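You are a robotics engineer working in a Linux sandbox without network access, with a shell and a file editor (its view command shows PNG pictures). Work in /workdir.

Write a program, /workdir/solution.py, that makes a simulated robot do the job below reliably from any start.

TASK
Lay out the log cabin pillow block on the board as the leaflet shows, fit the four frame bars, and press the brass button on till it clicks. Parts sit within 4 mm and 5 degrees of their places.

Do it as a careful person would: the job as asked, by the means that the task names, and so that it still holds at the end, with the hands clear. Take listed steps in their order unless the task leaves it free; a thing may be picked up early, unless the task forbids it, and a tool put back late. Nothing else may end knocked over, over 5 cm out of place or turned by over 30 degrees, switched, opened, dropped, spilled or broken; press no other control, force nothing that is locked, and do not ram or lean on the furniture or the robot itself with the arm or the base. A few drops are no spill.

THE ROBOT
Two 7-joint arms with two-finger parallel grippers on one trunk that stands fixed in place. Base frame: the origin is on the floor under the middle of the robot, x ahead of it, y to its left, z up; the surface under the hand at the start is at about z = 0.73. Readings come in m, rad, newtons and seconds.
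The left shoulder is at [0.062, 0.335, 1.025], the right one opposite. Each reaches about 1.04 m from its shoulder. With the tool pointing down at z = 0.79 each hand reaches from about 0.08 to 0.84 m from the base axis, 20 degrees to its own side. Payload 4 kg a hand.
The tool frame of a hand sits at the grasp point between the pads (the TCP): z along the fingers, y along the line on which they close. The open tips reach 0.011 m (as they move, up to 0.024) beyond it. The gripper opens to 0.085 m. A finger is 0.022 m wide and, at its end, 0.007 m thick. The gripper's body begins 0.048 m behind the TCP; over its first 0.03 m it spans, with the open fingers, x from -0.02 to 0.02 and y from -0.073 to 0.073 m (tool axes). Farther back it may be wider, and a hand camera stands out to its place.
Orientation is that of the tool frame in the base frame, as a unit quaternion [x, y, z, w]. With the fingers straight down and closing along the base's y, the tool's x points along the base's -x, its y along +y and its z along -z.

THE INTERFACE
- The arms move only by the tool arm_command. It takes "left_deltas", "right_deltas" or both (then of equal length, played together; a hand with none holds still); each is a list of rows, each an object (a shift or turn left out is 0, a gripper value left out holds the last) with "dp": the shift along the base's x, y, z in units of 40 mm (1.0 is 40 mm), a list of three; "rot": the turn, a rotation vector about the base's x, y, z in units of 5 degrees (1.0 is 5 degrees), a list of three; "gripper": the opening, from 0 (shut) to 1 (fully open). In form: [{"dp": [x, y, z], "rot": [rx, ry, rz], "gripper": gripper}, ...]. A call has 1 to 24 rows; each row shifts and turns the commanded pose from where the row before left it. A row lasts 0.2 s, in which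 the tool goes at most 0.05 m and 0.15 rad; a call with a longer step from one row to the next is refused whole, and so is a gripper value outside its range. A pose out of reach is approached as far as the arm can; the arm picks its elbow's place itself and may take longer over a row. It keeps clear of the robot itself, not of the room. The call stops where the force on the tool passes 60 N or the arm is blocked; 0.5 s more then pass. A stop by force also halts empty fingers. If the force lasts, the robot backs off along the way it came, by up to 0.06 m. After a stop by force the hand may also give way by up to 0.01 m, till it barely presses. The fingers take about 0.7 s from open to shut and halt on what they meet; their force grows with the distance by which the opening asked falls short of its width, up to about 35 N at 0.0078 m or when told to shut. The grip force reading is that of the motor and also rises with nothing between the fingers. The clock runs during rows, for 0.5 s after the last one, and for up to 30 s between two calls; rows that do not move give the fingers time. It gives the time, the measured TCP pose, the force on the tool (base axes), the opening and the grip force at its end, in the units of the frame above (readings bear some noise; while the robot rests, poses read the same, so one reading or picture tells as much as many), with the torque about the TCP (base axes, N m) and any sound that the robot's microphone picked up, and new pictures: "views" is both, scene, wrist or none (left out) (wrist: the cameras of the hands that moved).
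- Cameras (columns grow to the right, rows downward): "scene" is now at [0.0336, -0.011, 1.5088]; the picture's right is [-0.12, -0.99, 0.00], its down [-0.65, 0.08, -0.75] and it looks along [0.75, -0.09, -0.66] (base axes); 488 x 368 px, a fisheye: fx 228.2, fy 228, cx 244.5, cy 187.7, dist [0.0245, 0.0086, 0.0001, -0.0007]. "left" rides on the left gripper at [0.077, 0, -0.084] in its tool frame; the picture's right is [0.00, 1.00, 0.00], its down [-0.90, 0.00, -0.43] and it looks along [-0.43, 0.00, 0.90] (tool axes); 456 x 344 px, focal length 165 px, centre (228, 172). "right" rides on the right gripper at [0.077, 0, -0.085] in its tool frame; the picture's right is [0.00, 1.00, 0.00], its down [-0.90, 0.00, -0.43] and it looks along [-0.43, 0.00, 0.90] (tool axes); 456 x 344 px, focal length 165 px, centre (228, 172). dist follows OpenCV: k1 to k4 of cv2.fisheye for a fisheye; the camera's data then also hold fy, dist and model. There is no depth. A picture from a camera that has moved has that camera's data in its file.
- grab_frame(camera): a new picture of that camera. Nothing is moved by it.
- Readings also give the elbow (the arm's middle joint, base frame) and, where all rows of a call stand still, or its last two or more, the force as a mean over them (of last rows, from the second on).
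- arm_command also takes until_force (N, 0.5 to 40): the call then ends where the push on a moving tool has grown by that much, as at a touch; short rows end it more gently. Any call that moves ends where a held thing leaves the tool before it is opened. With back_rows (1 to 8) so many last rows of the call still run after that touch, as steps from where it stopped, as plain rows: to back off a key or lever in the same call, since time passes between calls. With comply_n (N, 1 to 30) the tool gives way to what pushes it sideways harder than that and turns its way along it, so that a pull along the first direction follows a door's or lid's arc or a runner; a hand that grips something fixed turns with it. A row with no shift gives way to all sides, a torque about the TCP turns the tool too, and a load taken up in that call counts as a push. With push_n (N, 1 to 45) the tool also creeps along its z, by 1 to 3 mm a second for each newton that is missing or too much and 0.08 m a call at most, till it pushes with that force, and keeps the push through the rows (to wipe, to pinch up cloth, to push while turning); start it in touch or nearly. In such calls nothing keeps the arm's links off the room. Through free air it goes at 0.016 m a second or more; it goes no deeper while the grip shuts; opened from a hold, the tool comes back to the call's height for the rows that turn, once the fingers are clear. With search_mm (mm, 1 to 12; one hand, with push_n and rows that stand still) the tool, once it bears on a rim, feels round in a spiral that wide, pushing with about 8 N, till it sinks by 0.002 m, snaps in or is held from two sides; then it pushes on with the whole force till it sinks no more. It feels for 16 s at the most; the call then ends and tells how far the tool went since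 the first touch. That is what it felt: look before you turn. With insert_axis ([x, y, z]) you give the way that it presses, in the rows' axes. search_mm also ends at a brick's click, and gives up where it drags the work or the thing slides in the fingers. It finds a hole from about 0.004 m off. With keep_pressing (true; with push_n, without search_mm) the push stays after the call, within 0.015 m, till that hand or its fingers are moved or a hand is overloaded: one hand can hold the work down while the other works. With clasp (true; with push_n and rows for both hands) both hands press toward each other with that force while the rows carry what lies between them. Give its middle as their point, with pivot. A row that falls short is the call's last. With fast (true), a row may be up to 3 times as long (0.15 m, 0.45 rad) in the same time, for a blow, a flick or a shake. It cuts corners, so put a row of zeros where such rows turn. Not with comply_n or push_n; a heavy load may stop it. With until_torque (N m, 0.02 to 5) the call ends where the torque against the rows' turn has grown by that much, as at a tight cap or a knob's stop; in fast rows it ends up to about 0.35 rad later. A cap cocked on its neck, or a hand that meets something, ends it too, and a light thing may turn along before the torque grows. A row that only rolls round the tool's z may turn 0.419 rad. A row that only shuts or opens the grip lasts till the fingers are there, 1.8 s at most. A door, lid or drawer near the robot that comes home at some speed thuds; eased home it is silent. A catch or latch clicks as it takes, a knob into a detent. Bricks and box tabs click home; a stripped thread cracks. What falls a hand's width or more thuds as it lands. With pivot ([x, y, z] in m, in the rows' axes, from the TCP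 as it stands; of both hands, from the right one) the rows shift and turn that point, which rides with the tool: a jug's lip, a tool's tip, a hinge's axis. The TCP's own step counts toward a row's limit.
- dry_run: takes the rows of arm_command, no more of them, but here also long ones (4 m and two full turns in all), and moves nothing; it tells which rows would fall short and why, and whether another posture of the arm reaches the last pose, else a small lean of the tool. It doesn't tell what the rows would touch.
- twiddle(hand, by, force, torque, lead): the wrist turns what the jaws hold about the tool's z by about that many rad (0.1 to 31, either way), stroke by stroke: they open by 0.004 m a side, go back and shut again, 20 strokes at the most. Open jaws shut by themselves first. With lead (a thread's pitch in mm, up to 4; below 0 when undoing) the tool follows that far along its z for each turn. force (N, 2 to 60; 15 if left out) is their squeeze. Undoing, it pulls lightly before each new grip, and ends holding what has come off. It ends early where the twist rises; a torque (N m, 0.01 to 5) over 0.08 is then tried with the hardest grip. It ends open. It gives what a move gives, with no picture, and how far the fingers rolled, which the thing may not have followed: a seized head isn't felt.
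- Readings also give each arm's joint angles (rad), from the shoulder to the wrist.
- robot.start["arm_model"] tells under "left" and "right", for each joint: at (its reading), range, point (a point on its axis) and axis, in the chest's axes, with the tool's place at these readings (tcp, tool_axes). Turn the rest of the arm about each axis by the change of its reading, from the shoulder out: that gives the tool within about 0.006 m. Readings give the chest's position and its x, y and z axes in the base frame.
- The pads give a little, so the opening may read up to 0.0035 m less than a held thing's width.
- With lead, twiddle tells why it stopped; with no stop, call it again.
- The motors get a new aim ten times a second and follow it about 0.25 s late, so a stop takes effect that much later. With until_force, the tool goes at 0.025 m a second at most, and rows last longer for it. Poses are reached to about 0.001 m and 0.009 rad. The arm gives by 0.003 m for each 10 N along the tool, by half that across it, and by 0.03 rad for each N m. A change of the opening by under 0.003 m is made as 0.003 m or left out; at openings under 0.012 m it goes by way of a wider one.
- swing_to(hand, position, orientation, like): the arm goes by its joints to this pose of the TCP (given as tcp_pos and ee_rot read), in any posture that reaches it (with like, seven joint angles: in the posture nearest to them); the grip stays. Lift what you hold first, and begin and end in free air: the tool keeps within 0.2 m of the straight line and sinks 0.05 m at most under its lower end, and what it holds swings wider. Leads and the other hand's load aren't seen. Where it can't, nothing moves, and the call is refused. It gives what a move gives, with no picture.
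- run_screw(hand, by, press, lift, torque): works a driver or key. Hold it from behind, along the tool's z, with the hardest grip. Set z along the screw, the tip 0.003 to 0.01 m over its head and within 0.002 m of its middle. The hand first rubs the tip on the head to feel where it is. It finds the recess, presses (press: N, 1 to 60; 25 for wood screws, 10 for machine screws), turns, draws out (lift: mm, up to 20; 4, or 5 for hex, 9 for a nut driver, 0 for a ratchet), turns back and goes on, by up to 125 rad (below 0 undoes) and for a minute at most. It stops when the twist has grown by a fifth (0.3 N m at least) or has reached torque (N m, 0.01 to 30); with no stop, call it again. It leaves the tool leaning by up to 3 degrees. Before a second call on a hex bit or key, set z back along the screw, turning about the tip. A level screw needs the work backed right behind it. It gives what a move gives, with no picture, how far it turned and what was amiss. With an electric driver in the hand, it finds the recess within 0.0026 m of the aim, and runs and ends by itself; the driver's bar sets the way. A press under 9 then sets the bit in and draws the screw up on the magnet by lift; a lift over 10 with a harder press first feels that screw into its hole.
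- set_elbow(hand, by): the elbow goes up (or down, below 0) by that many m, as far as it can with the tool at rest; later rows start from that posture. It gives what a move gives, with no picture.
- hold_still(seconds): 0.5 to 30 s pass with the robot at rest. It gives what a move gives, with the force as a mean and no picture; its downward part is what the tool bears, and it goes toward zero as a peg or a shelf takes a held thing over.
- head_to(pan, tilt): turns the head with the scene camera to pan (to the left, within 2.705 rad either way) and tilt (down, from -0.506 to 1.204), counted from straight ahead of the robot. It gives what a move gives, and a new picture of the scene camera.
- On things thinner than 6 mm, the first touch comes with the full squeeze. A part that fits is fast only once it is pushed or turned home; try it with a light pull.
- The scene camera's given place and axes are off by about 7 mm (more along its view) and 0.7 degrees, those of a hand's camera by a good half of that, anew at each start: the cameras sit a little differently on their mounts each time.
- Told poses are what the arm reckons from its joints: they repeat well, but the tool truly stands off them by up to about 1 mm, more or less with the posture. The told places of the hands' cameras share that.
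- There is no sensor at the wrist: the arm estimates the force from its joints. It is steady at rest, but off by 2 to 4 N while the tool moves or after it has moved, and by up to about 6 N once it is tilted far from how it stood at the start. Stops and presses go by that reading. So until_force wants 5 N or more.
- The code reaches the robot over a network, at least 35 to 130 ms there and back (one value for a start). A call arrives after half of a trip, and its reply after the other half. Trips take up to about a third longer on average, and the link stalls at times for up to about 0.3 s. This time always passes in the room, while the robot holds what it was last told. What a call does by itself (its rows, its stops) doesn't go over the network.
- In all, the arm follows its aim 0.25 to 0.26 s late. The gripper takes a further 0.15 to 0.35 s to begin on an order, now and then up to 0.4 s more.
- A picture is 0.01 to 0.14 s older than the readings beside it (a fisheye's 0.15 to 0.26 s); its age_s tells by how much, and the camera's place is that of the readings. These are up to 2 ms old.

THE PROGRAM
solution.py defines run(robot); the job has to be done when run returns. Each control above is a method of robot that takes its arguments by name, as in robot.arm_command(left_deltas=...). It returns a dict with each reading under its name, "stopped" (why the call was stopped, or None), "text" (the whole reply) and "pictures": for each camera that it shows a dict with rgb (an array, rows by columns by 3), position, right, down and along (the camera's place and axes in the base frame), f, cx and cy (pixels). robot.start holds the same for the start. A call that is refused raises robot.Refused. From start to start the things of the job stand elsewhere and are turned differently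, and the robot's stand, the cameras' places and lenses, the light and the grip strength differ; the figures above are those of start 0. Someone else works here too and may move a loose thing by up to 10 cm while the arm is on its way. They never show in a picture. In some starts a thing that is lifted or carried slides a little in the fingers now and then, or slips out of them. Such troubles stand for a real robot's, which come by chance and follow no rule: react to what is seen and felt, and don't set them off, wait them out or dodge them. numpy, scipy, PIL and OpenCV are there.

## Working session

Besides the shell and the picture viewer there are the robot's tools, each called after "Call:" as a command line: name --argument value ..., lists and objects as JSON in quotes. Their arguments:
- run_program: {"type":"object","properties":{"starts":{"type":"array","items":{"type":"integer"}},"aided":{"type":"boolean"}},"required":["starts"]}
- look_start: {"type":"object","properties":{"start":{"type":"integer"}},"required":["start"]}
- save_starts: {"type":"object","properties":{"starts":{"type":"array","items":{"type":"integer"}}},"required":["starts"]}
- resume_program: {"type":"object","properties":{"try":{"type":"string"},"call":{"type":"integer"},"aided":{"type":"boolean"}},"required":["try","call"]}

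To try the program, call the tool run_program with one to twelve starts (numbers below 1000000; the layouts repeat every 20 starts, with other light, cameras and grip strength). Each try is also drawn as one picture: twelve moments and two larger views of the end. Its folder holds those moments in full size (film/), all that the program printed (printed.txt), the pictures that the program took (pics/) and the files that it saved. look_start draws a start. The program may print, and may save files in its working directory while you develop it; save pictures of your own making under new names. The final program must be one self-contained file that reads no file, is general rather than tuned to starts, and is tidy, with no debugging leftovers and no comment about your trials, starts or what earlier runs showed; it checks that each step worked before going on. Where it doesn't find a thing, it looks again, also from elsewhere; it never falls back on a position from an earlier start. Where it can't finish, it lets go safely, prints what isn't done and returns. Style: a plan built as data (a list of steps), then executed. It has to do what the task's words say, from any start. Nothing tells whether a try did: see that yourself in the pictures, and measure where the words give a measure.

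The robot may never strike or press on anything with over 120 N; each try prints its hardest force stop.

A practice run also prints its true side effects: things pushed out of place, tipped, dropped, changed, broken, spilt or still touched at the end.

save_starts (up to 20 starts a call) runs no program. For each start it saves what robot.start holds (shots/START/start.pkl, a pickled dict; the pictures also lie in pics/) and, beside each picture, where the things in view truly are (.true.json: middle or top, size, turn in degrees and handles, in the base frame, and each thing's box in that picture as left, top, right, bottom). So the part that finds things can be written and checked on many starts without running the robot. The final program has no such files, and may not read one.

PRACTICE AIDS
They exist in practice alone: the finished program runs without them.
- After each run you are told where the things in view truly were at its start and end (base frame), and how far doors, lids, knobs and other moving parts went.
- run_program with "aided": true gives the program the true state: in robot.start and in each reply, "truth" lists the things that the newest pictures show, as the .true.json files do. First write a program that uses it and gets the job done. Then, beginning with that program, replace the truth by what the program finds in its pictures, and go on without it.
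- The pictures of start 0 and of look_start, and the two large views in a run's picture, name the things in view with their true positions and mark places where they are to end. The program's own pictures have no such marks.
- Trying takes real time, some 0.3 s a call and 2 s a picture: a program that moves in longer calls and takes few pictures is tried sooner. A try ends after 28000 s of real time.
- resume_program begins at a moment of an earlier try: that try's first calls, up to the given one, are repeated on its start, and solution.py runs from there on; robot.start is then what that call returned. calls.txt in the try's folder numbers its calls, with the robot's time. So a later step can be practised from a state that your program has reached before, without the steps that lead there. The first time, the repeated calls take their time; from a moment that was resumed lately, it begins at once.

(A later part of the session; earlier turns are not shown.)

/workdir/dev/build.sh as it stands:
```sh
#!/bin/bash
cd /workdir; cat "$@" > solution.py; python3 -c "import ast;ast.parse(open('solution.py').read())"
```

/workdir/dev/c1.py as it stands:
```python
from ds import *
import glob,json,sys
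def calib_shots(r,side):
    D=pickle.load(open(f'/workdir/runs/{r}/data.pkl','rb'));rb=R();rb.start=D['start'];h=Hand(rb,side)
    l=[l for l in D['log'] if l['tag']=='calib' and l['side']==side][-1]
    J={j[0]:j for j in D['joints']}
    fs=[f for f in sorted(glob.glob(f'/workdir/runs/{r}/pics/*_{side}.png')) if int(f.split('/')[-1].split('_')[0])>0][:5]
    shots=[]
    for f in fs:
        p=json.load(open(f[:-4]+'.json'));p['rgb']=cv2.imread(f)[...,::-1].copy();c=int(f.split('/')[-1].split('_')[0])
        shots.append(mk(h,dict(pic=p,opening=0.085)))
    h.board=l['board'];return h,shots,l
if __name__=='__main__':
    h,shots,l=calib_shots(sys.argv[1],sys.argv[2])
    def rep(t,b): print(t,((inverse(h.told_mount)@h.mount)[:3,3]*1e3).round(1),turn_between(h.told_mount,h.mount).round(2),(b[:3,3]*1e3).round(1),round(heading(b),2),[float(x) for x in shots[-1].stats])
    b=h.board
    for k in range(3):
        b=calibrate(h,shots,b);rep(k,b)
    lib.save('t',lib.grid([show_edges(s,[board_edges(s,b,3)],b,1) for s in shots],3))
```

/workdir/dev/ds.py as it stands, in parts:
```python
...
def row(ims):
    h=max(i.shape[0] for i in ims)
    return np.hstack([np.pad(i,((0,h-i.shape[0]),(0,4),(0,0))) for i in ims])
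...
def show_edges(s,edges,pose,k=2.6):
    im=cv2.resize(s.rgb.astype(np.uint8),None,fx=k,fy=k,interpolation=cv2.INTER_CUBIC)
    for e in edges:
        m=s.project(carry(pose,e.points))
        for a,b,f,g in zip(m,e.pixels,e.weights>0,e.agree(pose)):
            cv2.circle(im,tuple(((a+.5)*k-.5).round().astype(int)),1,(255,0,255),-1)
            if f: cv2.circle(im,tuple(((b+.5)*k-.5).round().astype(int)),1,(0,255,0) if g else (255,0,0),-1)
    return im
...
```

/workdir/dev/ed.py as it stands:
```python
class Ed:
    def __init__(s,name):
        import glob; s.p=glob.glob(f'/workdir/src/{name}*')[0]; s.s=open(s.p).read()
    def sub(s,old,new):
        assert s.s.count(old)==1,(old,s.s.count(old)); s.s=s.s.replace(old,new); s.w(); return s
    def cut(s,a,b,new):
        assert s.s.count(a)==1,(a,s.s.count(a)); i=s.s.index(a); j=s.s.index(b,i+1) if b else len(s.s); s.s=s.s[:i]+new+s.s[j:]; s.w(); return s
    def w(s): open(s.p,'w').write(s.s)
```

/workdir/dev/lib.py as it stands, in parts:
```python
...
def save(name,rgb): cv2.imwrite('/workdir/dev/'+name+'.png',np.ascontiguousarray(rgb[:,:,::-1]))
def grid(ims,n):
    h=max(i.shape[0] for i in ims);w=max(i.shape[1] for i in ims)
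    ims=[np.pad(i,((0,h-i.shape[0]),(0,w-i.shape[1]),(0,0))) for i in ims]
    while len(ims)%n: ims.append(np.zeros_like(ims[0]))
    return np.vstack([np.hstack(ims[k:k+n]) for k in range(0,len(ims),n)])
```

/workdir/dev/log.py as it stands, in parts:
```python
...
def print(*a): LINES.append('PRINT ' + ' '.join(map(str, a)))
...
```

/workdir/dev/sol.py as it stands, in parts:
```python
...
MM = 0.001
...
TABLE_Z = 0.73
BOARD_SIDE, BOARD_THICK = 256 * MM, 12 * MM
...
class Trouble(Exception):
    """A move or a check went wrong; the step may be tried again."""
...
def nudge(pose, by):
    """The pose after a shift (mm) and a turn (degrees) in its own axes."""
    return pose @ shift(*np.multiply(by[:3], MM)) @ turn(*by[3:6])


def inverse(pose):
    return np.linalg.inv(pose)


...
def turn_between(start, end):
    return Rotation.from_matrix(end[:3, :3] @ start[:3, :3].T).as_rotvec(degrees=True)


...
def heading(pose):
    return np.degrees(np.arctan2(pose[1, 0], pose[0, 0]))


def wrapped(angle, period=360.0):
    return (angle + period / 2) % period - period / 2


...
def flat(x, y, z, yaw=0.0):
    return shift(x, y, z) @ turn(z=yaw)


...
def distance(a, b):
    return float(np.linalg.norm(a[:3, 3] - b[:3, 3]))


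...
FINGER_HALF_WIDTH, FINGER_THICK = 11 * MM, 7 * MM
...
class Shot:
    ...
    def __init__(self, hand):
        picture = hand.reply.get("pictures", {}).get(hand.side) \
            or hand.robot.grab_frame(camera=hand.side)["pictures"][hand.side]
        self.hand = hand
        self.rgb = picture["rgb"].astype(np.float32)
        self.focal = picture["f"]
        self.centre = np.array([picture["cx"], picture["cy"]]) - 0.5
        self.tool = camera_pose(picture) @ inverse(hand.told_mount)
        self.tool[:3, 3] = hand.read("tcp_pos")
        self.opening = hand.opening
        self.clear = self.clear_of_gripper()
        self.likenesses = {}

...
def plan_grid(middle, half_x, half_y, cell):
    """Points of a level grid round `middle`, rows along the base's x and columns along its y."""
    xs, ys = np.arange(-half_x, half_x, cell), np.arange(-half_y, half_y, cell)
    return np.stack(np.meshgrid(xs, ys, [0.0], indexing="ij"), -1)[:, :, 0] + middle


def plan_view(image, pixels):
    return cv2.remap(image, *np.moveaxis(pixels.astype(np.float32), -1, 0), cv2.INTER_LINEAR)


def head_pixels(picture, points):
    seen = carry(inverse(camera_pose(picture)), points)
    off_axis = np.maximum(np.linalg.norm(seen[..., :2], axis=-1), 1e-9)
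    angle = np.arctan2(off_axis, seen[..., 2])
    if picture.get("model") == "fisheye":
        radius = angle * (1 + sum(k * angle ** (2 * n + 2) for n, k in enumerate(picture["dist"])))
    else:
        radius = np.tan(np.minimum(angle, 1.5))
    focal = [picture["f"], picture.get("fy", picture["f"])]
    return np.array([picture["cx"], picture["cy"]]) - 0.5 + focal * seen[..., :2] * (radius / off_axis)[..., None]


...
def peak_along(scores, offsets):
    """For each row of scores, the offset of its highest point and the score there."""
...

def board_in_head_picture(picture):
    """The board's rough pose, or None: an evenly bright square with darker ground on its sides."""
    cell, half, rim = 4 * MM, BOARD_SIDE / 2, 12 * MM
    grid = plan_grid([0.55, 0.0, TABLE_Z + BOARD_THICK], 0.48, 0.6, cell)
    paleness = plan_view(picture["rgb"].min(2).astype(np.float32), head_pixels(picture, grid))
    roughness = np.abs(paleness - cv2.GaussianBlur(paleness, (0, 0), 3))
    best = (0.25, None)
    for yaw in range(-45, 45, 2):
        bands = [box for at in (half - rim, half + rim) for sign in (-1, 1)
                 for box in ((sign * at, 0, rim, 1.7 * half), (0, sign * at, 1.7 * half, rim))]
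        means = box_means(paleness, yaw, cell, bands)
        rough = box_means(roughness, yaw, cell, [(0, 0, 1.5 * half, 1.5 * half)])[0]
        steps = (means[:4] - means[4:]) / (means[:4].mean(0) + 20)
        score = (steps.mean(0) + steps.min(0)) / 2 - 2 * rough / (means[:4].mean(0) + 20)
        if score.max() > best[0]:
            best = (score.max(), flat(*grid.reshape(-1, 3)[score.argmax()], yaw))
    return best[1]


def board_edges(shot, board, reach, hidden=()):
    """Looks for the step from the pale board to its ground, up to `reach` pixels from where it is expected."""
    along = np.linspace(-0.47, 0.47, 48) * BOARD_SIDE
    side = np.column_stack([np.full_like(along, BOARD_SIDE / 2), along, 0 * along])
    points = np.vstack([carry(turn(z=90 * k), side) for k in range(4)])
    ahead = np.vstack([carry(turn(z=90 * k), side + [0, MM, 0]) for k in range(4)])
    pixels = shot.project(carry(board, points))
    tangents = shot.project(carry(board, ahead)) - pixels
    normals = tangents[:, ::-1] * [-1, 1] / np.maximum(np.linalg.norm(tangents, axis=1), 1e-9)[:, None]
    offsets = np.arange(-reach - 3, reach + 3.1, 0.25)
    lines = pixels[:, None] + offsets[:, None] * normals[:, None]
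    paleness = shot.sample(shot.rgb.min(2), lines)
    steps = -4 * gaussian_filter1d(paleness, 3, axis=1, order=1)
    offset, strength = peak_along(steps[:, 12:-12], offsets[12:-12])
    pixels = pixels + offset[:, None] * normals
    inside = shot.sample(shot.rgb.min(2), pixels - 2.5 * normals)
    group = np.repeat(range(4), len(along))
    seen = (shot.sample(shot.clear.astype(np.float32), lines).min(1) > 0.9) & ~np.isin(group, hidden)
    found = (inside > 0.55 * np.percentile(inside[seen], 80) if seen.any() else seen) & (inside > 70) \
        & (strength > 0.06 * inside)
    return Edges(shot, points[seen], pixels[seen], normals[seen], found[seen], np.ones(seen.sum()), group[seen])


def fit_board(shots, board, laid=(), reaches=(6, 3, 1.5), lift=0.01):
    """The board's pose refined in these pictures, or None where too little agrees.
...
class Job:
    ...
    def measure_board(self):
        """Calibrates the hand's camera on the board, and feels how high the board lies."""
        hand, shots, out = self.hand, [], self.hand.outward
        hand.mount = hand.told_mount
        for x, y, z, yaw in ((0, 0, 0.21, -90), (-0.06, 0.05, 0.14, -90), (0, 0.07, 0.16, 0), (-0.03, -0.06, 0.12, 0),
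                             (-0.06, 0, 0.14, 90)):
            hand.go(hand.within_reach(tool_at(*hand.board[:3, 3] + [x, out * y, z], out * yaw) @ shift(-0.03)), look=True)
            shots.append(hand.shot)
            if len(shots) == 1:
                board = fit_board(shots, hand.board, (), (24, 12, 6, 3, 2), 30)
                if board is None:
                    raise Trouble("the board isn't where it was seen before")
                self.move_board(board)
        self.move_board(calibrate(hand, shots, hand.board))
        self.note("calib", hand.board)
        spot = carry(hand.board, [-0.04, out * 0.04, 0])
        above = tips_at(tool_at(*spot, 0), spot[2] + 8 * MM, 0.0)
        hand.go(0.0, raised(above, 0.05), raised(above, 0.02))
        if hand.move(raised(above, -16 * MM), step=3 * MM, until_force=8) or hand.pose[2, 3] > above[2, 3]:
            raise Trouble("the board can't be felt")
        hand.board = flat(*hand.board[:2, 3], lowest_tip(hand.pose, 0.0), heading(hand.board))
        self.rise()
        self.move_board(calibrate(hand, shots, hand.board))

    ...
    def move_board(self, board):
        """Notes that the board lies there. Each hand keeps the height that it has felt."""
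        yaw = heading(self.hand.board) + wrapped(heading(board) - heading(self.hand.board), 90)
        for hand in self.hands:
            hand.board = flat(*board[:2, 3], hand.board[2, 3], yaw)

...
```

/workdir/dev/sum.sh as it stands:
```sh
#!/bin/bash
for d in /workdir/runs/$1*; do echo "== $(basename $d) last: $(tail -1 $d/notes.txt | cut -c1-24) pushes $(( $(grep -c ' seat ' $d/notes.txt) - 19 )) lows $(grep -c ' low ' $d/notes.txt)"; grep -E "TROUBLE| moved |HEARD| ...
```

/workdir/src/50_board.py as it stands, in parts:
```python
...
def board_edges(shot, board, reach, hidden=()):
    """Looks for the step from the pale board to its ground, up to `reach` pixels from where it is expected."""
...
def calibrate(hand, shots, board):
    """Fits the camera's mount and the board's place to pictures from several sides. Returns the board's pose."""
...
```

```bash
cd /workdir; for r in 117 119; do echo $r; grep " seat " runs/026_start$r/notes.txt | awk '{printf "%s%s %s%s%s;", $1,$2,$6,$7,$11}' | tr -d '[]'; echo; done; grep -B3 -A8 "14 r t801" runs/026_start119/notes.txt | cut -c1-130; grep "^16" runs/026_start118/notes.txt | cut -c1-130
```

```text
117
0r -0.2,-0.2,-0.5;1l -1.0,0.0,-0.4;2l -0.3,-0.4,0.5;3r -0.4,0.3,-0.3;4r 0.3,-1.2,-0.4;5l 1.1,-0.2,-0.3;6l 1.5,-0.7,0.0;7r 1.6,-0.8,0.1;8r 0.5,0.8,0.0;9l -0.6,-0.3,-0.2;10l -0.0,-0.8,0.3;11r -0.7,-0.5,0.3;12l 0.7,1.7,-0.1;12l 0.5,-0.1,0.5;12l 0.7,-0.2,0.5;11l -2.8,-0.2,0.4;10l -0.1,1.4,0.3;9l -1.4,-0.2,0.1;12l 0.7,1.8,-0.1;11l -1.9,0.1,0.1;10l 0.9,1.4,0.0;9l 1.4,-0.2,-0.0;12l 0.0,-0.2,0.2;11l -1.5,0.2,0.2;10l 0.8,1.2,0.0;9l 1.4,-0.2,0.1;12l 0.0,0.2,-0.0;11l 0.4,0.2,0.2;10l 0.8,1.4,0.0;9l 1.2,-0.2,0.1;13l -0.1,-0.6,-0.3;14r -0.2,0.0,-0.4;15l -0.9,-0.1,-0.4;16r 0.3,0.1,-0.2;
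119
0r 0.0,0.3,-0.3;1l 1.3,1.0,1.0;2l -0.3,0.5,0.0;3r -0.4,0.2,-0.4;4r -0.1,-0.2,-0.1;5l 1.0,0.4,-0.4;6l 0.9,1.3,-0.3;7r -0.3,1.6,0.1;8r -0.5,-0.4,0.1;9l -0.2,0.1,-0.3;10l 1.4,1.0,-0.3;10l 1.2,-1.5,-0.0;11r -0.1,-0.5,-0.2;12l 0.5,1.7,-0.2;12l 0.4,-1.8,0.1;12l 0.3,-1.8,0.0;11l -3.4,-0.2,-0.1;10l 0.5,1.3,-0.0;9l 1.5,0.2,0.1;12l 0.4,-0.6,-0.8;11l -0.7,-0.9,0.1;10l 0.4,1.4,0.0;9l 1.8,0.2,0.1;12l 0.4,-0.4,-0.7;11l -0.8,-0.7,-0.0;10l 0.4,1.4,0.0;9l 1.5,0.2,0.1;13l 0.2,0.1,0.3;14r 0.0,0.2,-0.2;15r -0.2,-0.9,0.4;16l -1.0,-0.0,0.1;
14 r t789 c310 held   [0.2, -0.0, -0.4] [-0.0, 0.2, -0.1] ((0.95), 0.92) #106
14 r t789 c310 board  [0.2, -0.5, -0.0] [-0.0, 0.0, 0.0] ((0.72), (247.0)) #106
14 r t796 c315 low    [0.2, 0.3, 6.5] [0.0, -0.1, -0.1] ('None', [-1.2, -0.6, 0.5], 0.0201)
14 r t801 c318 board  None ((0.35), (62.0)) #107
14 r t801 c318 view   [396.8, -54.0, 751.1] yaw -0.9 pitch 0.0 ((0.9), 0.99) #107
14 r t804 c319 loose  [396.7, -53.5, 751.1] yaw -1.2 pitch 0.0 *87/78/76 39/51/20 86/79/77 85/79/77 0/81/78 #108
14 r t804 c319 found  [396.7, -53.5, 751.1] yaw -1.2 pitch 0.0 *87/78/76 39/51/20 86/79/77 85/79/77 0/81/78 #108
14 r t804 c319 board  [0.4, 0.3, 0.0] [0.0, -0.0, -0.1] ((0.66), (715.0)) #108
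14 r t804 c319 seat   [0.0, 0.2, -0.0] [-0.0, -0.0, -0.2] ((0.66), (715.0)) #108
15 r t816 c322 view   [641.0, -306.1, 746.1] yaw 99.0 pitch -0.0 ((0.61), 1.0) #109
15 r t816 c322 sought [643.2, -304.7, 746.1] yaw 99.0 pitch 0.0 ((0.61), 1.0) #109
15 r t820 c323 loose  [643.0, -305.2, 739.1] yaw 99.4 pitch 0.0 *96/75/95 39/71/76 16/29/12 94/75/95 94/75/95 0/76/94 #110
15 r t820 c323 found  [643.0, -305.2, 739.1] yaw 99.4 pitch 0.0 *96/75/95 39/71/76 16/29/12 94/75/95 94/75/95 0/76/94 #110
16 r t766 c304 view   None ((0.32), 0.56) #95
16 r t766 c304 moved  [847.3, -310.5, 746.1] yaw 84.0 pitch 0.0 ((0.32), 0.56) #95
16 r t768 c305 view   [845.3, -306.1, 746.1] yaw 85.4 pitch -0.0 ((0.63), 0.99) #96
16 r t768 c305 sought [845.3, -308.5, 746.1] yaw 84.0 pitch 0.0 ((0.63), 0.99) #96
16 r t772 c306 loose  [848.0, -304.6, 739.1] yaw 85.2 pitch -0.0 *96/73/93 58/68/63 19/42/13 96/72/93 95/72/93 0/76/92 #97
16 r t772 c306 found  [848.0, -304.6, 739.1] yaw 85.2 pitch -0.0 *96/73/93 58/68/63 19/42/13 96/72/93 95/72/93 0/76/92 #97
16 r t772 c306 crowd 0.16 [0.0, -0.0, 24.9] [-180.0, -0.0, -0.0] *96/73/93 58/68/63 19/42/13 96/72/93 95/72/93 0/76/92 #97
16 r t777 c309 shut   [-0.5, 0.5, 0.1] [-0.1, 0.1, -0.1] ('None', [1.0, 0.1, 0.0], 0.0213)
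16 r t787 c312 held   [0.2, -0.2, -0.5] [0.0, -0.6, -0.3] ((0.7), 0.98) #98
16 r t787 c312 board  [0.5, -0.1, -0.0] [-0.0, 0.0, -0.2] ((0.77), (322.0)) #98
16 r t792 c316 low    [0.6, 0.7, 13.6] [-0.1, -0.4, -0.0] ('None', [-0.2, -3.5, 7.7], 0.0213)
16 r t795 c318 low    [1.8, 0.5, 13.4] [-0.2, -0.1, -0.1] ('None', [-2.4, -3.1, 7.4], 0.0213)
16 r t799 c321 low    [-1.1, 0.2, 13.4] [-0.2, -0.1, -0.0] ('None', [-2.4, -3.1, 8.9], 0.0213)
16 r t804 c325 low    [0.4, 1.4, 13.5] [-0.2, 0.3, -0.0] ('None', [-1.3, -3.3, 7.5], 0.0213)
16 r t807 c327 low    [0.5, -1.7, 9.0] [-0.3, 0.4, -0.0] ('None', [2.8, -2.3, 1.1], 0.0208)
16 r t812 c330 board  [0.4, 0.3, 0.0] [-0.0, 0.0, -0.0] ((0.87), (733.0)) #99
16 r t812 c330 view   [533.7, 99.7, 751.1] yaw -0.7 pitch -0.0 ((1.0), 0.99) #99
16 r t815 c331 loose  [533.8, 99.5, 751.1] yaw -0.7 pitch -0.0 *100/69/93 30/64/14 100/68/94 59/83/40 0/87/80 #100
16 r t815 c331 found  [533.8, 99.5, 751.1] yaw -0.7 pitch -0.0 *100/69/93 30/64/14 100/68/94 59/83/40 0/87/80 #100
16 r t815 c331 board  [0.1, -0.3, 0.0] [0.0, 0.0, -0.0] ((0.84), (1119.0)) #100
16 r t815 c331 seat   [-0.2, 0.3, 0.0] [-0.0, 0.0, -0.0] ((0.84), (1119.0)) #100
```

```bash
cd /workdir/dev; python3 - <<'E'
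import glob,re,numpy as np
side=[];end=[]
for f in sorted(glob.glob('/workdir/runs/02[3-9]*/notes.txt'))+glob.glob('/workdir/runs/019*/notes.txt'):
    last=None;pushed=False
    for l in open(f):
        if ' pushed ' in l: pushed=True
        if ' seat ' in l:
            k=int(l[:2]);v=eval(re.search(r'\[[^\]]*\]',l).group())
            if pushed and last and last[0]==k:
                a=last[1]
                if abs(v[0]-a[0])>abs(v[1]-a[1]): end.append(v[0]*np.sign(a[0]))
                else: side.append(v[1])
            last=(k,v);pushed=False
print('side',len(side),np.mean(side).round(2),np.std(side).round(2),np.round(sorted(side),1));print('end',len(end),np.mean(end).round(2),np.std(end).round(2),np.round(sorted(end),1))
E
```

```text
side 15 -1.28 0.45 [-2.  -1.8 -1.7 -1.5 -1.5 -1.5 -1.5 -1.4 -1.2 -1.1 -1.1 -1.  -0.9 -0.9
 -0.1]
end 20 -0.48 0.55 [-1.4 -1.4 -1.1 -1.1 -1.1 -0.7 -0.6 -0.6 -0.6 -0.6 -0.6 -0.5 -0.3 -0.2
  0.1  0.1  0.2  0.2  0.3  0.4]
```

```bash
cd /workdir/dev; cat > e.py <<'E'
from ed import Ed
Ed('80').sub("PUSHER = np.array([10.5, 9.0]) * MM         # half the width and the thickness of the shut finger tips","PUSHER = np.array([FINGER_HALF_WIDTH, 10 * MM])     # half the width and half the thickness of the shut fingers")
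E
python3 e.py; cd ..; cat src/[0-8]*.py > dev/sol.py; dev/build.sh src/[0-9]*.py dev/log.py dev/drop.py
```

```text
(no output)
```

Call:
run_program --starts '[210,213,211,212]' --aided true

```text
start 210: the program ran to its end; ended at 2797 s after 1212 calls; force stops 0; side effects: none; picture: runs/027_start210/film.png
truly, at the start (base frame, m): patchwork board middle [0.615, 0.007, 0.748], turned -93.0 degrees; middle patch middle [0.495, -0.211, 0.745], turned -104.0 degrees; short calico strip middle [0.616, 0.197, 0.745], turned -90.0 degrees; long calico strip middle [0.46, 0.388, 0.745], turned -90.0 degrees; short calico strip middle [0.465, -0.307, 0.745], turned -90.0 degrees; long calico strip middle [0.62, -0.209, 0.745], turned -90.0 degrees; short calico strip middle [0.512, 0.224, 0.745], turned -90.0 degrees; long calico strip middle [0.512, 0.363, 0.745], turned -90.0 degrees; short calico strip middle [0.621, -0.348, 0.745], turned -90.0 degrees; long calico strip middle [0.517, -0.336, 0.745], turned -90.0 degrees; short calico strip middle [0.46, 0.25, 0.745], turned -90.0 degrees; long calico strip middle [0.616, 0.337, 0.745], turned -90.0 degrees; short calico strip middle [0.569, -0.316, 0.745], turned -90.0 degrees; long calico strip middle [0.564, 0.3, 0.745], turned -90.0 degrees; frame bar middle [0.668, 0.3, 0.746], turned -90.0 degrees; frame bar middle [0.672, -0.285, 0.746], turned -90.0 degrees
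truly, at the end (base frame, m): patchwork board middle [0.616, 0.009, 0.748], turned -93.0 degrees; middle patch middle [0.615, 0.008, 0.75], turned -92.0 degrees; short calico strip middle [0.613, -0.029, 0.75], turned -2.0 degrees; long calico strip middle [0.578, -0.004, 0.75], turned -93.0 degrees; short calico strip middle [0.604, 0.045, 0.75], turned 178.0 degrees; long calico strip middle [0.652, 0.006, 0.75], turned -93.0 degrees; short calico strip middle [0.612, -0.055, 0.75], turned -3.0 degrees; long calico strip middle [0.551, -0.003, 0.75], turned -93.0 degrees; short calico strip middle [0.605, 0.071, 0.75], turned 178.0 degrees; long calico strip middle [0.678, 0.004, 0.75], turned -93.0 degrees; short calico strip middle [0.61, -0.081, 0.75], turned -3.0 degrees; long calico strip middle [0.526, 0.0, 0.75], turned -93.0 degrees; short calico strip middle [0.606, 0.097, 0.75], turned 177.0 degrees; long calico strip middle [0.704, 0.004, 0.75], turned -93.0 degrees; frame bar middle [0.502, 0.003, 0.751], turned -93.0 degrees; frame bar middle [0.621, -0.105, 0.751], turned 177.0 degrees
['PRINT Not done: frame bar, brass button'] troubles 18 moved 4

start 213: the program ran to its end; ended at 146 s after 50 calls; force stops 0; side effects: none; picture: runs/027_start213/film.png
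truly, at the start (base frame, m): patchwork board middle [0.347, 0.098, 0.748], turned -92.0 degrees; middle patch middle [0.269, -0.105, 0.745], turned -90.0 degrees; short calico strip middle [0.423, 0.293, 0.745], turned -87.0 degrees; long calico strip middle [0.259, 0.477, 0.745], turned -87.0 degrees; short calico strip middle [0.26, -0.22, 0.745], turned -90.0 degrees; long calico strip middle [0.416, -0.124, 0.745], turned -90.0 degrees; short calico strip middle [0.318, 0.316, 0.745], turned -87.0 degrees; long calico strip middle [0.312, 0.455, 0.745], turned -87.0 degrees; short calico strip middle [0.416, -0.263, 0.745], turned -90.0 degrees; long calico strip middle [0.312, -0.25, 0.745], turned -90.0 degrees; short calico strip middle [0.265, 0.339, 0.745], turned -87.0 degrees; long calico strip middle [0.417, 0.433, 0.745], turned -87.0 degrees; short calico strip middle [0.364, -0.23, 0.745], turned -90.0 degrees; long calico strip middle [0.367, 0.394, 0.745], turned -87.0 degrees; frame bar middle [0.471, 0.399, 0.746], turned -87.0 degrees; frame bar middle [0.468, -0.2, 0.746], turned -90.0 degrees
truly, at the end (base frame, m): patchwork board middle [0.347, 0.098, 0.748], turned -92.0 degrees; middle patch middle [0.269, -0.105, 0.745], turned -90.0 degrees; short calico strip middle [0.423, 0.293, 0.745], turned -87.0 degrees; long calico strip middle [0.259, 0.477, 0.745], turned -87.0 degrees; short calico strip middle [0.26, -0.22, 0.745], turned -90.0 degrees; long calico strip middle [0.416, -0.124, 0.745], turned -90.0 degrees; short calico strip middle [0.318, 0.316, 0.745], turned -87.0 degrees; long calico strip middle [0.312, 0.455, 0.745], turned -87.0 degrees; short calico strip middle [0.416, -0.263, 0.745], turned -90.0 degrees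; long calico strip middle [0.312, -0.25, 0.745], turned -90.0 degrees; short calico strip middle [0.265, 0.339, 0.745], turned -87.0 degrees; long calico strip middle [0.417, 0.433, 0.745], turned -87.0 degrees; short calico strip middle [0.364, -0.23, 0.745], turned -90.0 degrees; long calico strip middle [0.367, 0.394, 0.745], turned -87.0 degrees; frame bar middle [0.471, 0.399, 0.746], turned -87.0 degrees; frame bar middle [0.468, -0.2, 0.746], turned -90.0 degrees
['PRINT Not done: middle patch, short yellow strip, long yellow strip, short teal strip, long teal strip, short pink strip, long pink strip, short blue strip, long blue strip, short white strip, long white strip, short green strip, long green strip, frame bar, frame bar, frame bar, frame bar, brass button'] troubles 5 moved 0

start 211: the program ran to its end; ended at 1703 s after 696 calls; force stops 0; side effects: none; picture: runs/027_start211/film.png
truly, at the start (base frame, m): patchwork board middle [0.46, 0.05, 0.748], turned -90.0 degrees; middle patch middle [0.322, -0.142, 0.745], turned -91.0 degrees; short calico strip middle [0.469, 0.236, 0.745], turned -91.0 degrees; long calico strip middle [0.316, 0.43, 0.745], turned -91.0 degrees; short calico strip middle [0.311, -0.256, 0.745], turned -91.0 degrees; long calico strip middle [0.469, -0.163, 0.745], turned -91.0 degrees; short calico strip middle [0.366, 0.265, 0.745], turned -91.0 degrees; long calico strip middle [0.368, 0.404, 0.745], turned -91.0 degrees; short calico strip middle [0.467, -0.302, 0.745], turned -91.0 degrees; long calico strip middle [0.363, -0.287, 0.745], turned -91.0 degrees; short calico strip middle [0.314, 0.292, 0.745], turned -91.0 degrees; long calico strip middle [0.472, 0.376, 0.745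], turned -91.0 degrees; short calico strip middle [0.415, -0.268, 0.745], turned -91.0 degrees; long calico strip middle [0.428, 0.314, 0.745], turned 88.0 degrees; frame bar middle [0.523, 0.338, 0.746], turned -91.0 degrees; frame bar middle [0.52, -0.24, 0.746], turned -91.0 degrees
truly, at the end (base frame, m): 
['PRINT All done.'] troubles 11 moved 7

start 212: the program ran to its end; ended at 1202 s after 496 calls; force stops 0; side effects: none; picture: runs/027_start212/film.png
truly, at the start (base frame, m): patchwork board middle [0.476, 0.06, 0.748], turned -88.0 degrees; middle patch middle [0.329, -0.143, 0.745], turned -93.0 degrees; short calico strip middle [0.466, 0.247, 0.745], turned -90.0 degrees; long calico strip middle [0.31, 0.438, 0.745], turned -90.0 degrees; short calico strip middle [0.314, -0.258, 0.745], turned -93.0 degrees; long calico strip middle [0.475, -0.17, 0.745], turned -93.0 degrees; short calico strip middle [0.362, 0.274, 0.745], turned -90.0 degrees; long calico strip middle [0.362, 0.413, 0.745], turned -90.0 degrees; short calico strip middle [0.467, -0.309, 0.745], turned -93.0 degrees; long calico strip middle [0.364, -0.29, 0.745], turned -93.0 degrees; short calico strip middle [0.31, 0.3, 0.745], turned -90.0 degrees; long calico strip middle [0.466, 0.387, 0.745], turned -90.0 degrees; short calico strip middle [0.417, -0.273, 0.745], turned -93.0 degrees; long calico strip middle [0.414, 0.35, 0.745], turned -90.0 degrees; frame bar middle [0.518, 0.35, 0.746], turned -90.0 degrees; frame bar middle [0.522, -0.249, 0.746], turned -93.0 degrees
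truly, at the end (base frame, m): patchwork board middle [0.476, 0.06, 0.748], turned -88.0 degrees; middle patch middle [0.476, 0.06, 0.75], turned -88.0 degrees; short calico strip middle [0.477, 0.023, 0.75], turned 2.0 degrees; long calico strip middle [0.44, 0.046, 0.75], turned -88.0 degrees; short calico strip middle [0.462, 0.096, 0.75], turned -178.0 degrees; long calico strip middle [0.513, 0.06, 0.75], turned -88.0 degrees; short calico strip middle [0.478, -0.003, 0.75], turned 1.0 degrees; long calico strip middle [0.414, 0.044, 0.75], turned -88.0 degrees; short calico strip middle [0.462, 0.121, 0.75], turned -178.0 degrees; long calico strip middle [0.539, 0.061, 0.75], turned -88.0 degrees; short calico strip middle [0.479, -0.03, 0.75], turned 2.0 degrees; long calico strip middle [0.388, 0.044, 0.75], turned -88.0 degrees; short calico strip middle [0.461, 0.147, 0.75], turned -178.0 degrees; long calico strip middle [0.565, 0.062, 0.75], turned -89.0 degrees; frame bar middle [0.364, 0.046, 0.751], turned -88.0 degrees; frame bar middle [0.49, -0.053, 0.751], turned -178.0 degrees
['PRINT All done.'] troubles 5 moved 3
```

```bash
cd /workdir; dev/sum.sh 027 120 30 | grep -v " view  "
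```

```text
== 027_start210 last: PRINT Not done: frame ba pushes 86 lows 146
 0 r t92 c35 TROUBLE INJECTED at 0.83 
 1 l t172 c75 TROUBLE INJECTED at 0.93 
 6 l t398 c174 TROUBLE INJECTED at 0.71 
 7 r t521 c223 TROUBLE INJECTED at 0.67 
 7 r t524 c224 moved  [610.4, -95.1, 745.0] yaw 27.0 pitch 0.0 ((0.52), 0.0) #68
 8 r t668 c285 TROUBLE INJECTED at 0.98 
 8 r t671 c286 moved  [701.2, -29.6, 745.0] yaw 90.0 pitch 0.0 ((0.35), 0.0) #91
15 l t1317 c555 TROUBLE INJECTED at 0.59 
15 l t1320 c556 moved  [612.1, 152.7, 745.8] yaw 87.0 pitch 0.0 ((0.12), 0.37) #187
16 r t1419 c594 TROUBLE INJECTED at 0.28 
16 r t1422 c595 moved  [711.7, -211.6, 746.0] yaw 60.0 pitch 0.0 ((0.24), 0.05) #206
16 r t1531 c646 TROUBLE the frame bar doesn't go onto its pins 
16 r t1650 c701 TROUBLE the frame bar doesn't go onto its pins 
16 r t1771 c753 TROUBLE the frame bar doesn't go onto its pins 
16 r t1898 c815 TROUBLE the frame bar doesn't go onto its pins 
16 r t2016 c872 TROUBLE the frame bar doesn't go onto its pins 
16 r t2137 c932 TROUBLE the frame bar doesn't go onto its pins 
16 r t2265 c988 TROUBLE the frame bar doesn't go onto its pins 
16 r t2385 c1039 TROUBLE the frame bar doesn't go onto its pins 
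   c1045 DRIFT right [0.8, 0.8, 2.6] [1.0, -0.2, 0.3]
16 r t2498 c1087 TROUBLE the frame bar doesn't go onto its pins 
== 027_start211 last: PRINT All done. pushes 53 lows 18
 0 r t94 c36 TROUBLE INJECTED at 0.69 
 0 r t97 c37 moved  [397.7, -32.4, 745.0] yaw 88.0 pitch 0.0 ((0.14), 0.46) #4
 6 l t365 c154 moved  [367.0, 405.5, 745.2] yaw 90.0 pitch 0.0 ((0.52), 0.78) #41
 6 l t381 c165 TROUBLE INJECTED at 0.11 
 8 r t473 c206 TROUBLE INJECTED at 0.97 
 8 r t475 c207 moved  [522.2, -1.6, 745.0] yaw 90.0 pitch 0.0 ((0.39), 0.72) #56
 8 r t480 c209 loose  None *39/34/15 30/20/30 57/21/16 0/28/-2 0/68/1 #58
 8 r t491 c214 TROUBLE the fingers missed the long blue strip 
 8 r t498 c217 loose  None 46/32/7 *48/18/29 74/28/15 0/50/-3 0/66/-12 #62
 8 r t505 c219 loose  None *54/35/2 33/19/24 53/22/9 0/38/-2 0/68/-4 #64
 8 r t517 c224 TROUBLE the fingers missed the long blue strip 
 8 r t534 c232 TROUBLE the long blue strip lay where the fingers couldn't take it 
 9 l t707 c298 TROUBLE INJECTED at 0.77 
 9 l t709 c299 moved  [408.8, 57.9, 764.2] yaw 150.0 pitch 0.0 ((0.52), 0.71) #97
   c547 HEARD None STOP stopped in row 4 (right hand): the held thing left the tool; the commanded pose is now the measu
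14 r t1349 c547 TROUBLE the right arm stopped: stopped in row 4 (right hand): the held thing left the tool; the commande
14 r t1370 c559 TROUBLE INJECTED at 0.89 
14 r t1372 c560 moved  [495.0, -61.0, 765.0] yaw 18.0 pitch 0.0 ((0.45), 0.19) #201
15 l t1503 c613 TROUBLE INJECTED at 0.19 
15 l t1505 c614 moved  [506.7, 311.3, 746.2] yaw 90.0 pitch 0.0 ((0.18), 0.38) #222
   c651 HEARD None STOP stopped in row 4 (right hand): the held thing left the tool; the commanded pose is now the measu
16 r t1605 c651 TROUBLE the right arm stopped: stopped in row 4 (right hand): the held thing left the tool; the commande
== 027_start212 last: PRINT All done. pushes 21 lows 20
 0 r t92 c36 TROUBLE INJECTED at 0.20 
 4 r t258 c109 TROUBLE INJECTED at 0.66 
 4 r t261 c110 moved  [497.5, -47.2, 744.9] yaw 88.0 pitch 0.0 ((0.44), 0.74) #26
 8 r t483 c202 TROUBLE INJECTED at 0.90 
 8 r t485 c203 moved  [518.2, 7.6, 763.9] yaw 90.0 pitch 0.0 ((0.38), 0.99) #60
14 r t894 c366 TROUBLE INJECTED at 0.27 
15 l t948 c393 TROUBLE INJECTED at 0.69 
15 l t950 c394 moved  [439.2, 176.8, 746.1] yaw 90.0 pitch 0.0 ((0.37), 0.92) #134
 9 l t1019 c417 STRUCK 6 #147
 9 l t1019 c417 STRUCK 5 #147
 9 l t1019 c417 STRUCK 2 #147
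== 027_start213 last: PRINT Not done: middle p pushes -19 lows 0
-1 l t27 c11 TROUBLE the left camera's pictures of the board don't agree None [(0.57), (0.46), (0.6), (0.69), (0.51)] #0
-1 l t53 c20 TROUBLE the left camera's pictures of the board don't agree None [(0.47), (0.38), (0.6), (0.54), (0.31)] #1
-1 l t80 c29 TROUBLE the left camera's pictures of the board don't agree None [(0.47), (0.37), (0.63), (0.52), (0.33)] #
-1 l t107 c38 TROUBLE the left camera's pictures of the board don't agree None [(0.47), (0.37), (0.6), (0.52), (0.3)] #3
-1 l t134 c47 TROUBLE the left camera's pictures of the board don't agree None [(0.34), (0.1), (0.3), (0.35), (0.52)] #4
```

```bash
cd /workdir/dev; sed -i "s/l=\[l for l in D\['log'\] if l\['tag'\]=='calib' and l\['side'\]==side\]\[-1\]/l=[l for l in D['log'] if l['k']==-1 and l['side']==side][0]/" c1.py; cat > c6.py <<'E'
from c1 import *
h,shots,l=calib_shots(sys.argv[1],sys.argv[2]);b=h.board
print((b[:3,3]*1e3).round(1),heading(b),{k:v for k,v in l['pic'].items() if k not in('rgb','right','down','along','position')})
try: b=calibrate(h,shots,b)
except Trouble as t: print(t)
print(((inverse(h.told_mount)@h.mount)[:3,3]*1e3).round(1),turn_between(h.told_mount,h.mount).round(2),shots[-1].stats)
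for s in shots: print((s.tool[:3,3]*1e3).round(1),round(heading(s.tool),2),s.tool[:3,2].round(3))
lib.save('t',lib.grid([show_edges(s,[board_edges(s,b,6)],b,1) for s in shots],3))
E
python3 c6.py 027_start213 left; head -12 ../runs/027_start213/notes.txt | cut -c1-150
```

```text
[330.1 106.5 742. ] -1.8512481870060573 {'f': 164.9, 'cx': 228.0, 'cy': 172.0, 'age_s': 0.035}
the left camera's pictures of the board don't agree
[-0.5  1.4 -4.2] [ 0.33 -0.45 -0.34] [np.float64(0.57), np.float64(0.45), np.float64(0.61), np.float64(0.74), np.float64(0.52)]
[338.7 121.3 951.6] -89.86 [-0.002  0.001 -1.   ]
[271.  186.  882.3] -89.81 [-0.002 -0.    -1.   ]
[301.7 176.4 901.3] 0.11 [ 0.001 -0.001 -1.   ]
[271.5  46.4 861.5] 0.04 [ 0.001 -0.    -1.   ]
[271.3  76.8 881.1] 89.97 [ 0.001 -0.003 -1.   ]
   c2 SHORT right hand out of reach, approached as far as the arm can: row 1
   c5 SHORT left hand out of reach, approached as far as the arm can: row 1
PRINT the left camera's pictures of the board don't agree
-1 l t27 c11 TROUBLE the left camera's pictures of the board don't agree None [(0.57), (0.46), (0.6), (0.69), (0.51)] #0
PRINT the left camera's pictures of the board don't agree
-1 l t53 c20 TROUBLE the left camera's pictures of the board don't agree None [(0.47), (0.38), (0.6), (0.54), (0.31)] #1
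PRINT the left camera's pictures of the board don't agree
-1 l t80 c29 TROUBLE the left camera's pictures of the board don't agree None [(0.47), (0.37), (0.63), (0.52), (0.33)] #2
PRINT the left camera's pictures of the board don't agree
-1 l t107 c38 TROUBLE the left camera's pictures of the board don't agree None [(0.47), (0.37), (0.6), (0.52), (0.3)] #3
PRINT the left camera's pictures of the board don't agree
-1 l t134 c47 TROUBLE the left camera's pictures of the board don't agree None [(0.34), (0.1), (0.3), (0.35), (0.52)] #4
```

View /workdir/dev/t.png

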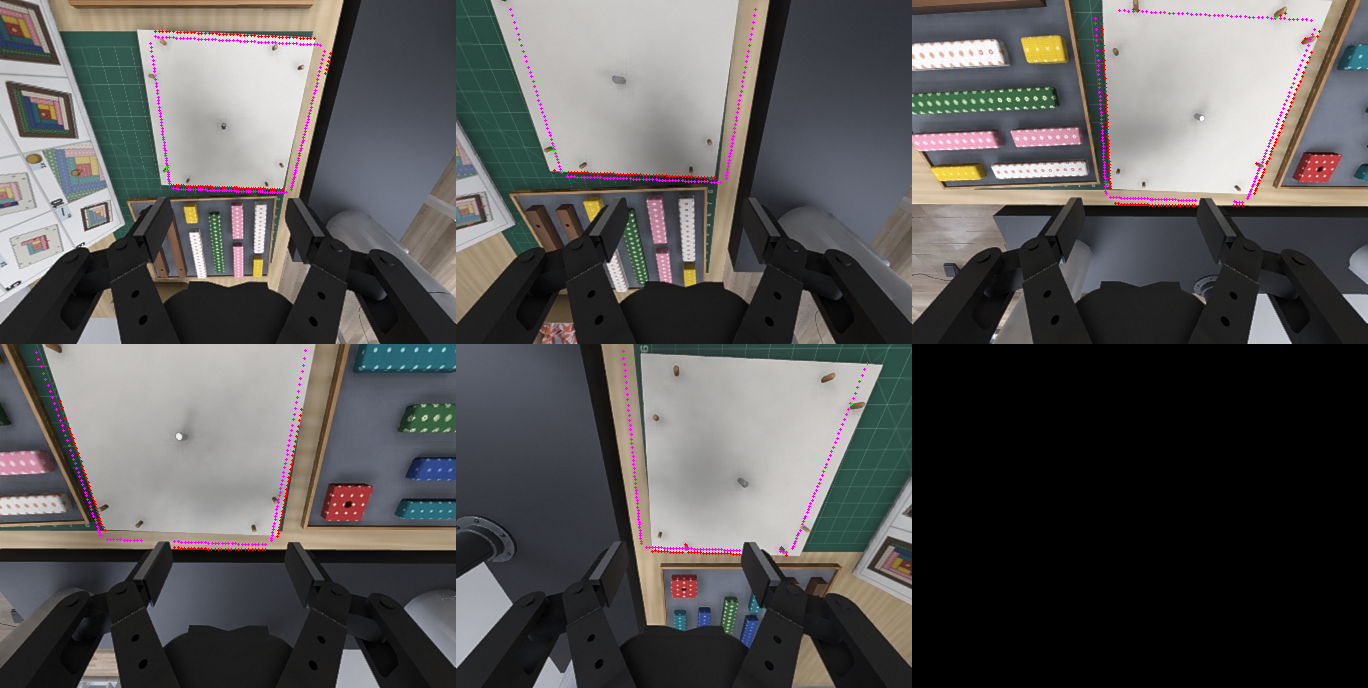

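```bash
cd /workdir/dev; cp sol.py sol_old.py; cat > e.py <<'E'
from ed import Ed
Ed('50').sub('''def board_in_head_picture(picture):
    """The board's rough pose, or None: an evenly bright square with darker ground on its sides."""
    cell, half, rim = 4 * MM, BOARD_SIDE / 2, 12 * MM
    grid = plan_grid([0.55, 0.0, TABLE_Z + BOARD_THICK], 0.48, 0.6, cell)
    paleness = plan_view(picture["rgb"].min(2).astype(np.float32), head_pixels(picture, grid))
''','''def board_in(picture):
    """The bare board's rough pose, or None: an evenly bright square with darker ground on its sides."""
    cell, half, rim = 4 * MM, BOARD_SIDE / 2, 12 * MM
    grid = plan_grid([0.55, 0.0, TABLE_Z + BOARD_THICK], 0.48, 0.6, cell)
    paleness = plan_view(picture["rgb"].min(2).astype(np.float32), told_pixels(picture, grid))
''').sub('''    """Looks for the step from the pale board to its ground, up to `reach` pixels from where it is expected."""
''','''    """Looks for the first step from the pale board down to its ground, up to `reach` pixels from where it is expected."""
''').sub('''    offset, strength = peak_along(steps[:, 12:-12], offsets[12:-12])
''','''    behind = gaussian_filter1d(paleness, 2, axis=1)[:, 2:-22] + 1
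    first = np.clip(10 * behind / np.maximum.accumulate(behind, axis=1) - 8, 0, 1)
    offset, strength = peak_along(steps[:, 12:-12] * first, offsets[12:-12])
''')
Ed('40').sub('''def head_pixels(picture, points):
''','''def told_pixels(picture, points):
    """Where a picture shows these points, going by the camera's data as they are told."""
''')
E=Ed('80');E.s=E.s.replace('board_in_head_picture','board_in');E.w()
E.sub('''                board = fit_board(shots, hand.board, (), (24, 12, 6, 3, 2), 30)
                if board is None:
                    raise Trouble("the board isn't where it was seen before")
                self.move_board(board)
''','''                board = board_in(hand.shot.picture)
                if board is None:
                    raise Trouble("the board isn't where it was seen before")
                self.move_board(board)
''')
Ed('40').sub('''        self.hand = hand
        self.rgb = picture''','''        self.hand, self.picture = hand, picture
        self.rgb = picture''')
E
python3 e.py; cat ../src/[0-8]*.py > sol.py; cat > c7.py <<'E'
from c1 import *
import sol,time
rng=np.random.default_rng(0)
for d in sorted(glob.glob('/workdir/runs/02[3-9]*/data.pkl')):
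  r=d.split('/')[-2];row=[]
  for side in ('left','right'):
    try: h,shots,l=calib_shots(r,side)
    except Exception: continue
    t=[t for t in l['truth'] if 'board' in t['name']][0];T=flat(*t['centre'][:2],0.742,wrapped(t['yaw'],90))
    b=board_in(shots[0].picture)
    if b is None: row.append('NONE');continue
    e0=distance(b,T)*1e3;res=[]
    for k in range(3):
        h.mount=h.told_mount;a=rng.uniform(0,6.3)
        try: c=calibrate(h,shots,b if k==0 else nudge(T,[9*np.cos(a),9*np.sin(a),0,0,0,rng.uniform(-2,2)]));res.append('%.1f/%.2f'%(distance(c,T)*1e3,min(shots[-1].stats)))
        except Trouble: res.append('FAIL')
    row.append('%s %.0fmm %.0fd %s'%(side[0],e0,wrapped(heading(b)-heading(T),90),' '.join(res)))
  print(r[4:],*row,sep=' | ')
E
time python3 c7.py
```

```text
start10 | l 3mm 0d 1.4/1.00 1.4/0.99 1.4/0.99 | r 9mm -2d 0.9/0.99 0.9/1.00 0.9/1.00
start13 | l 4mm -3d 1.3/0.98 1.3/0.98 1.3/0.98 | r 4mm 1d 1.1/0.99 1.1/0.98 1.1/0.98
start8 | l 3mm 0d 1.5/0.99 1.5/0.99 1.5/0.99 | r 6mm 2d 0.7/1.00 0.7/1.00 0.7/1.00
start101 | l 7mm -1d 1.4/0.66 1.5/0.66 1.5/0.66 | r 4mm -1d 1.3/1.00 1.3/1.00 1.3/1.00
start111 | l 6mm 3d 1.6/0.99 1.6/0.99 1.6/0.99 | r 6mm -1d 1.3/1.00 1.3/1.00 1.3/1.00
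start112 | l 2mm -1d 0.5/0.99 0.5/0.99 0.5/0.99 | r 6mm 1d 0.8/0.99 0.8/0.99 0.8/0.99
start114 | l 9mm -3d 1.6/0.99 1.6/0.99 1.6/0.99 | r 3mm -1d 1.1/0.98 1.1/0.98 1.1/0.98
start115 | l 8mm -1d 2.6/0.99 2.6/0.99 2.6/0.99 | r 4mm 1d 1.2/0.99 1.2/0.99 1.2/0.99
start116 | l 8mm 3d 2.6/0.99 2.6/0.99 2.6/0.99 | r 5mm 1d 0.5/0.99 0.5/0.99 0.5/0.99
start117 | l 1mm -3d 0.3/0.99 0.3/0.99 0.3/0.99 | r 5mm -1d 1.3/0.99 1.3/0.99 1.3/0.99
start118 | NONE | NONE
start119 | l 17mm 2d 0.4/0.99 0.4/1.00 0.4/1.00 | r 12mm 0d FAIL FAIL FAIL
start210 | l 4mm 0d 1.6/0.98 1.6/0.98 1.6/0.98 | r 5mm -2d 0.6/0.98 0.6/0.99 0.6/0.99
start211 | l 8mm -1d 1.8/1.00 1.8/1.00 1.8/1.00 | r 6mm -1d 1.0/0.99 1.0/0.99 1.0/0.99
start212 | l 4mm 3d 1.4/0.98 1.4/0.98 1.4/0.98 | r 8mm 1d 0.1/0.99 0.1/0.99 0.1/0.99
start213 | l 4mm -3d 0.7/0.99 0.7/0.99 0.7/0.99/workdir/dev/sol.py:577: RuntimeWarning: Mean of empty slice.
  shots[-1].stats = [e.agree(board).mean().round(2) for e in edges]
numpy/_core/_methods.py:144: RuntimeWarning: invalid value encountered in scalar divide
  ret = ret.dtype.type(ret / rcount)

real	0m52.163s
user	0m51.051s
sys	0m1.782s
```

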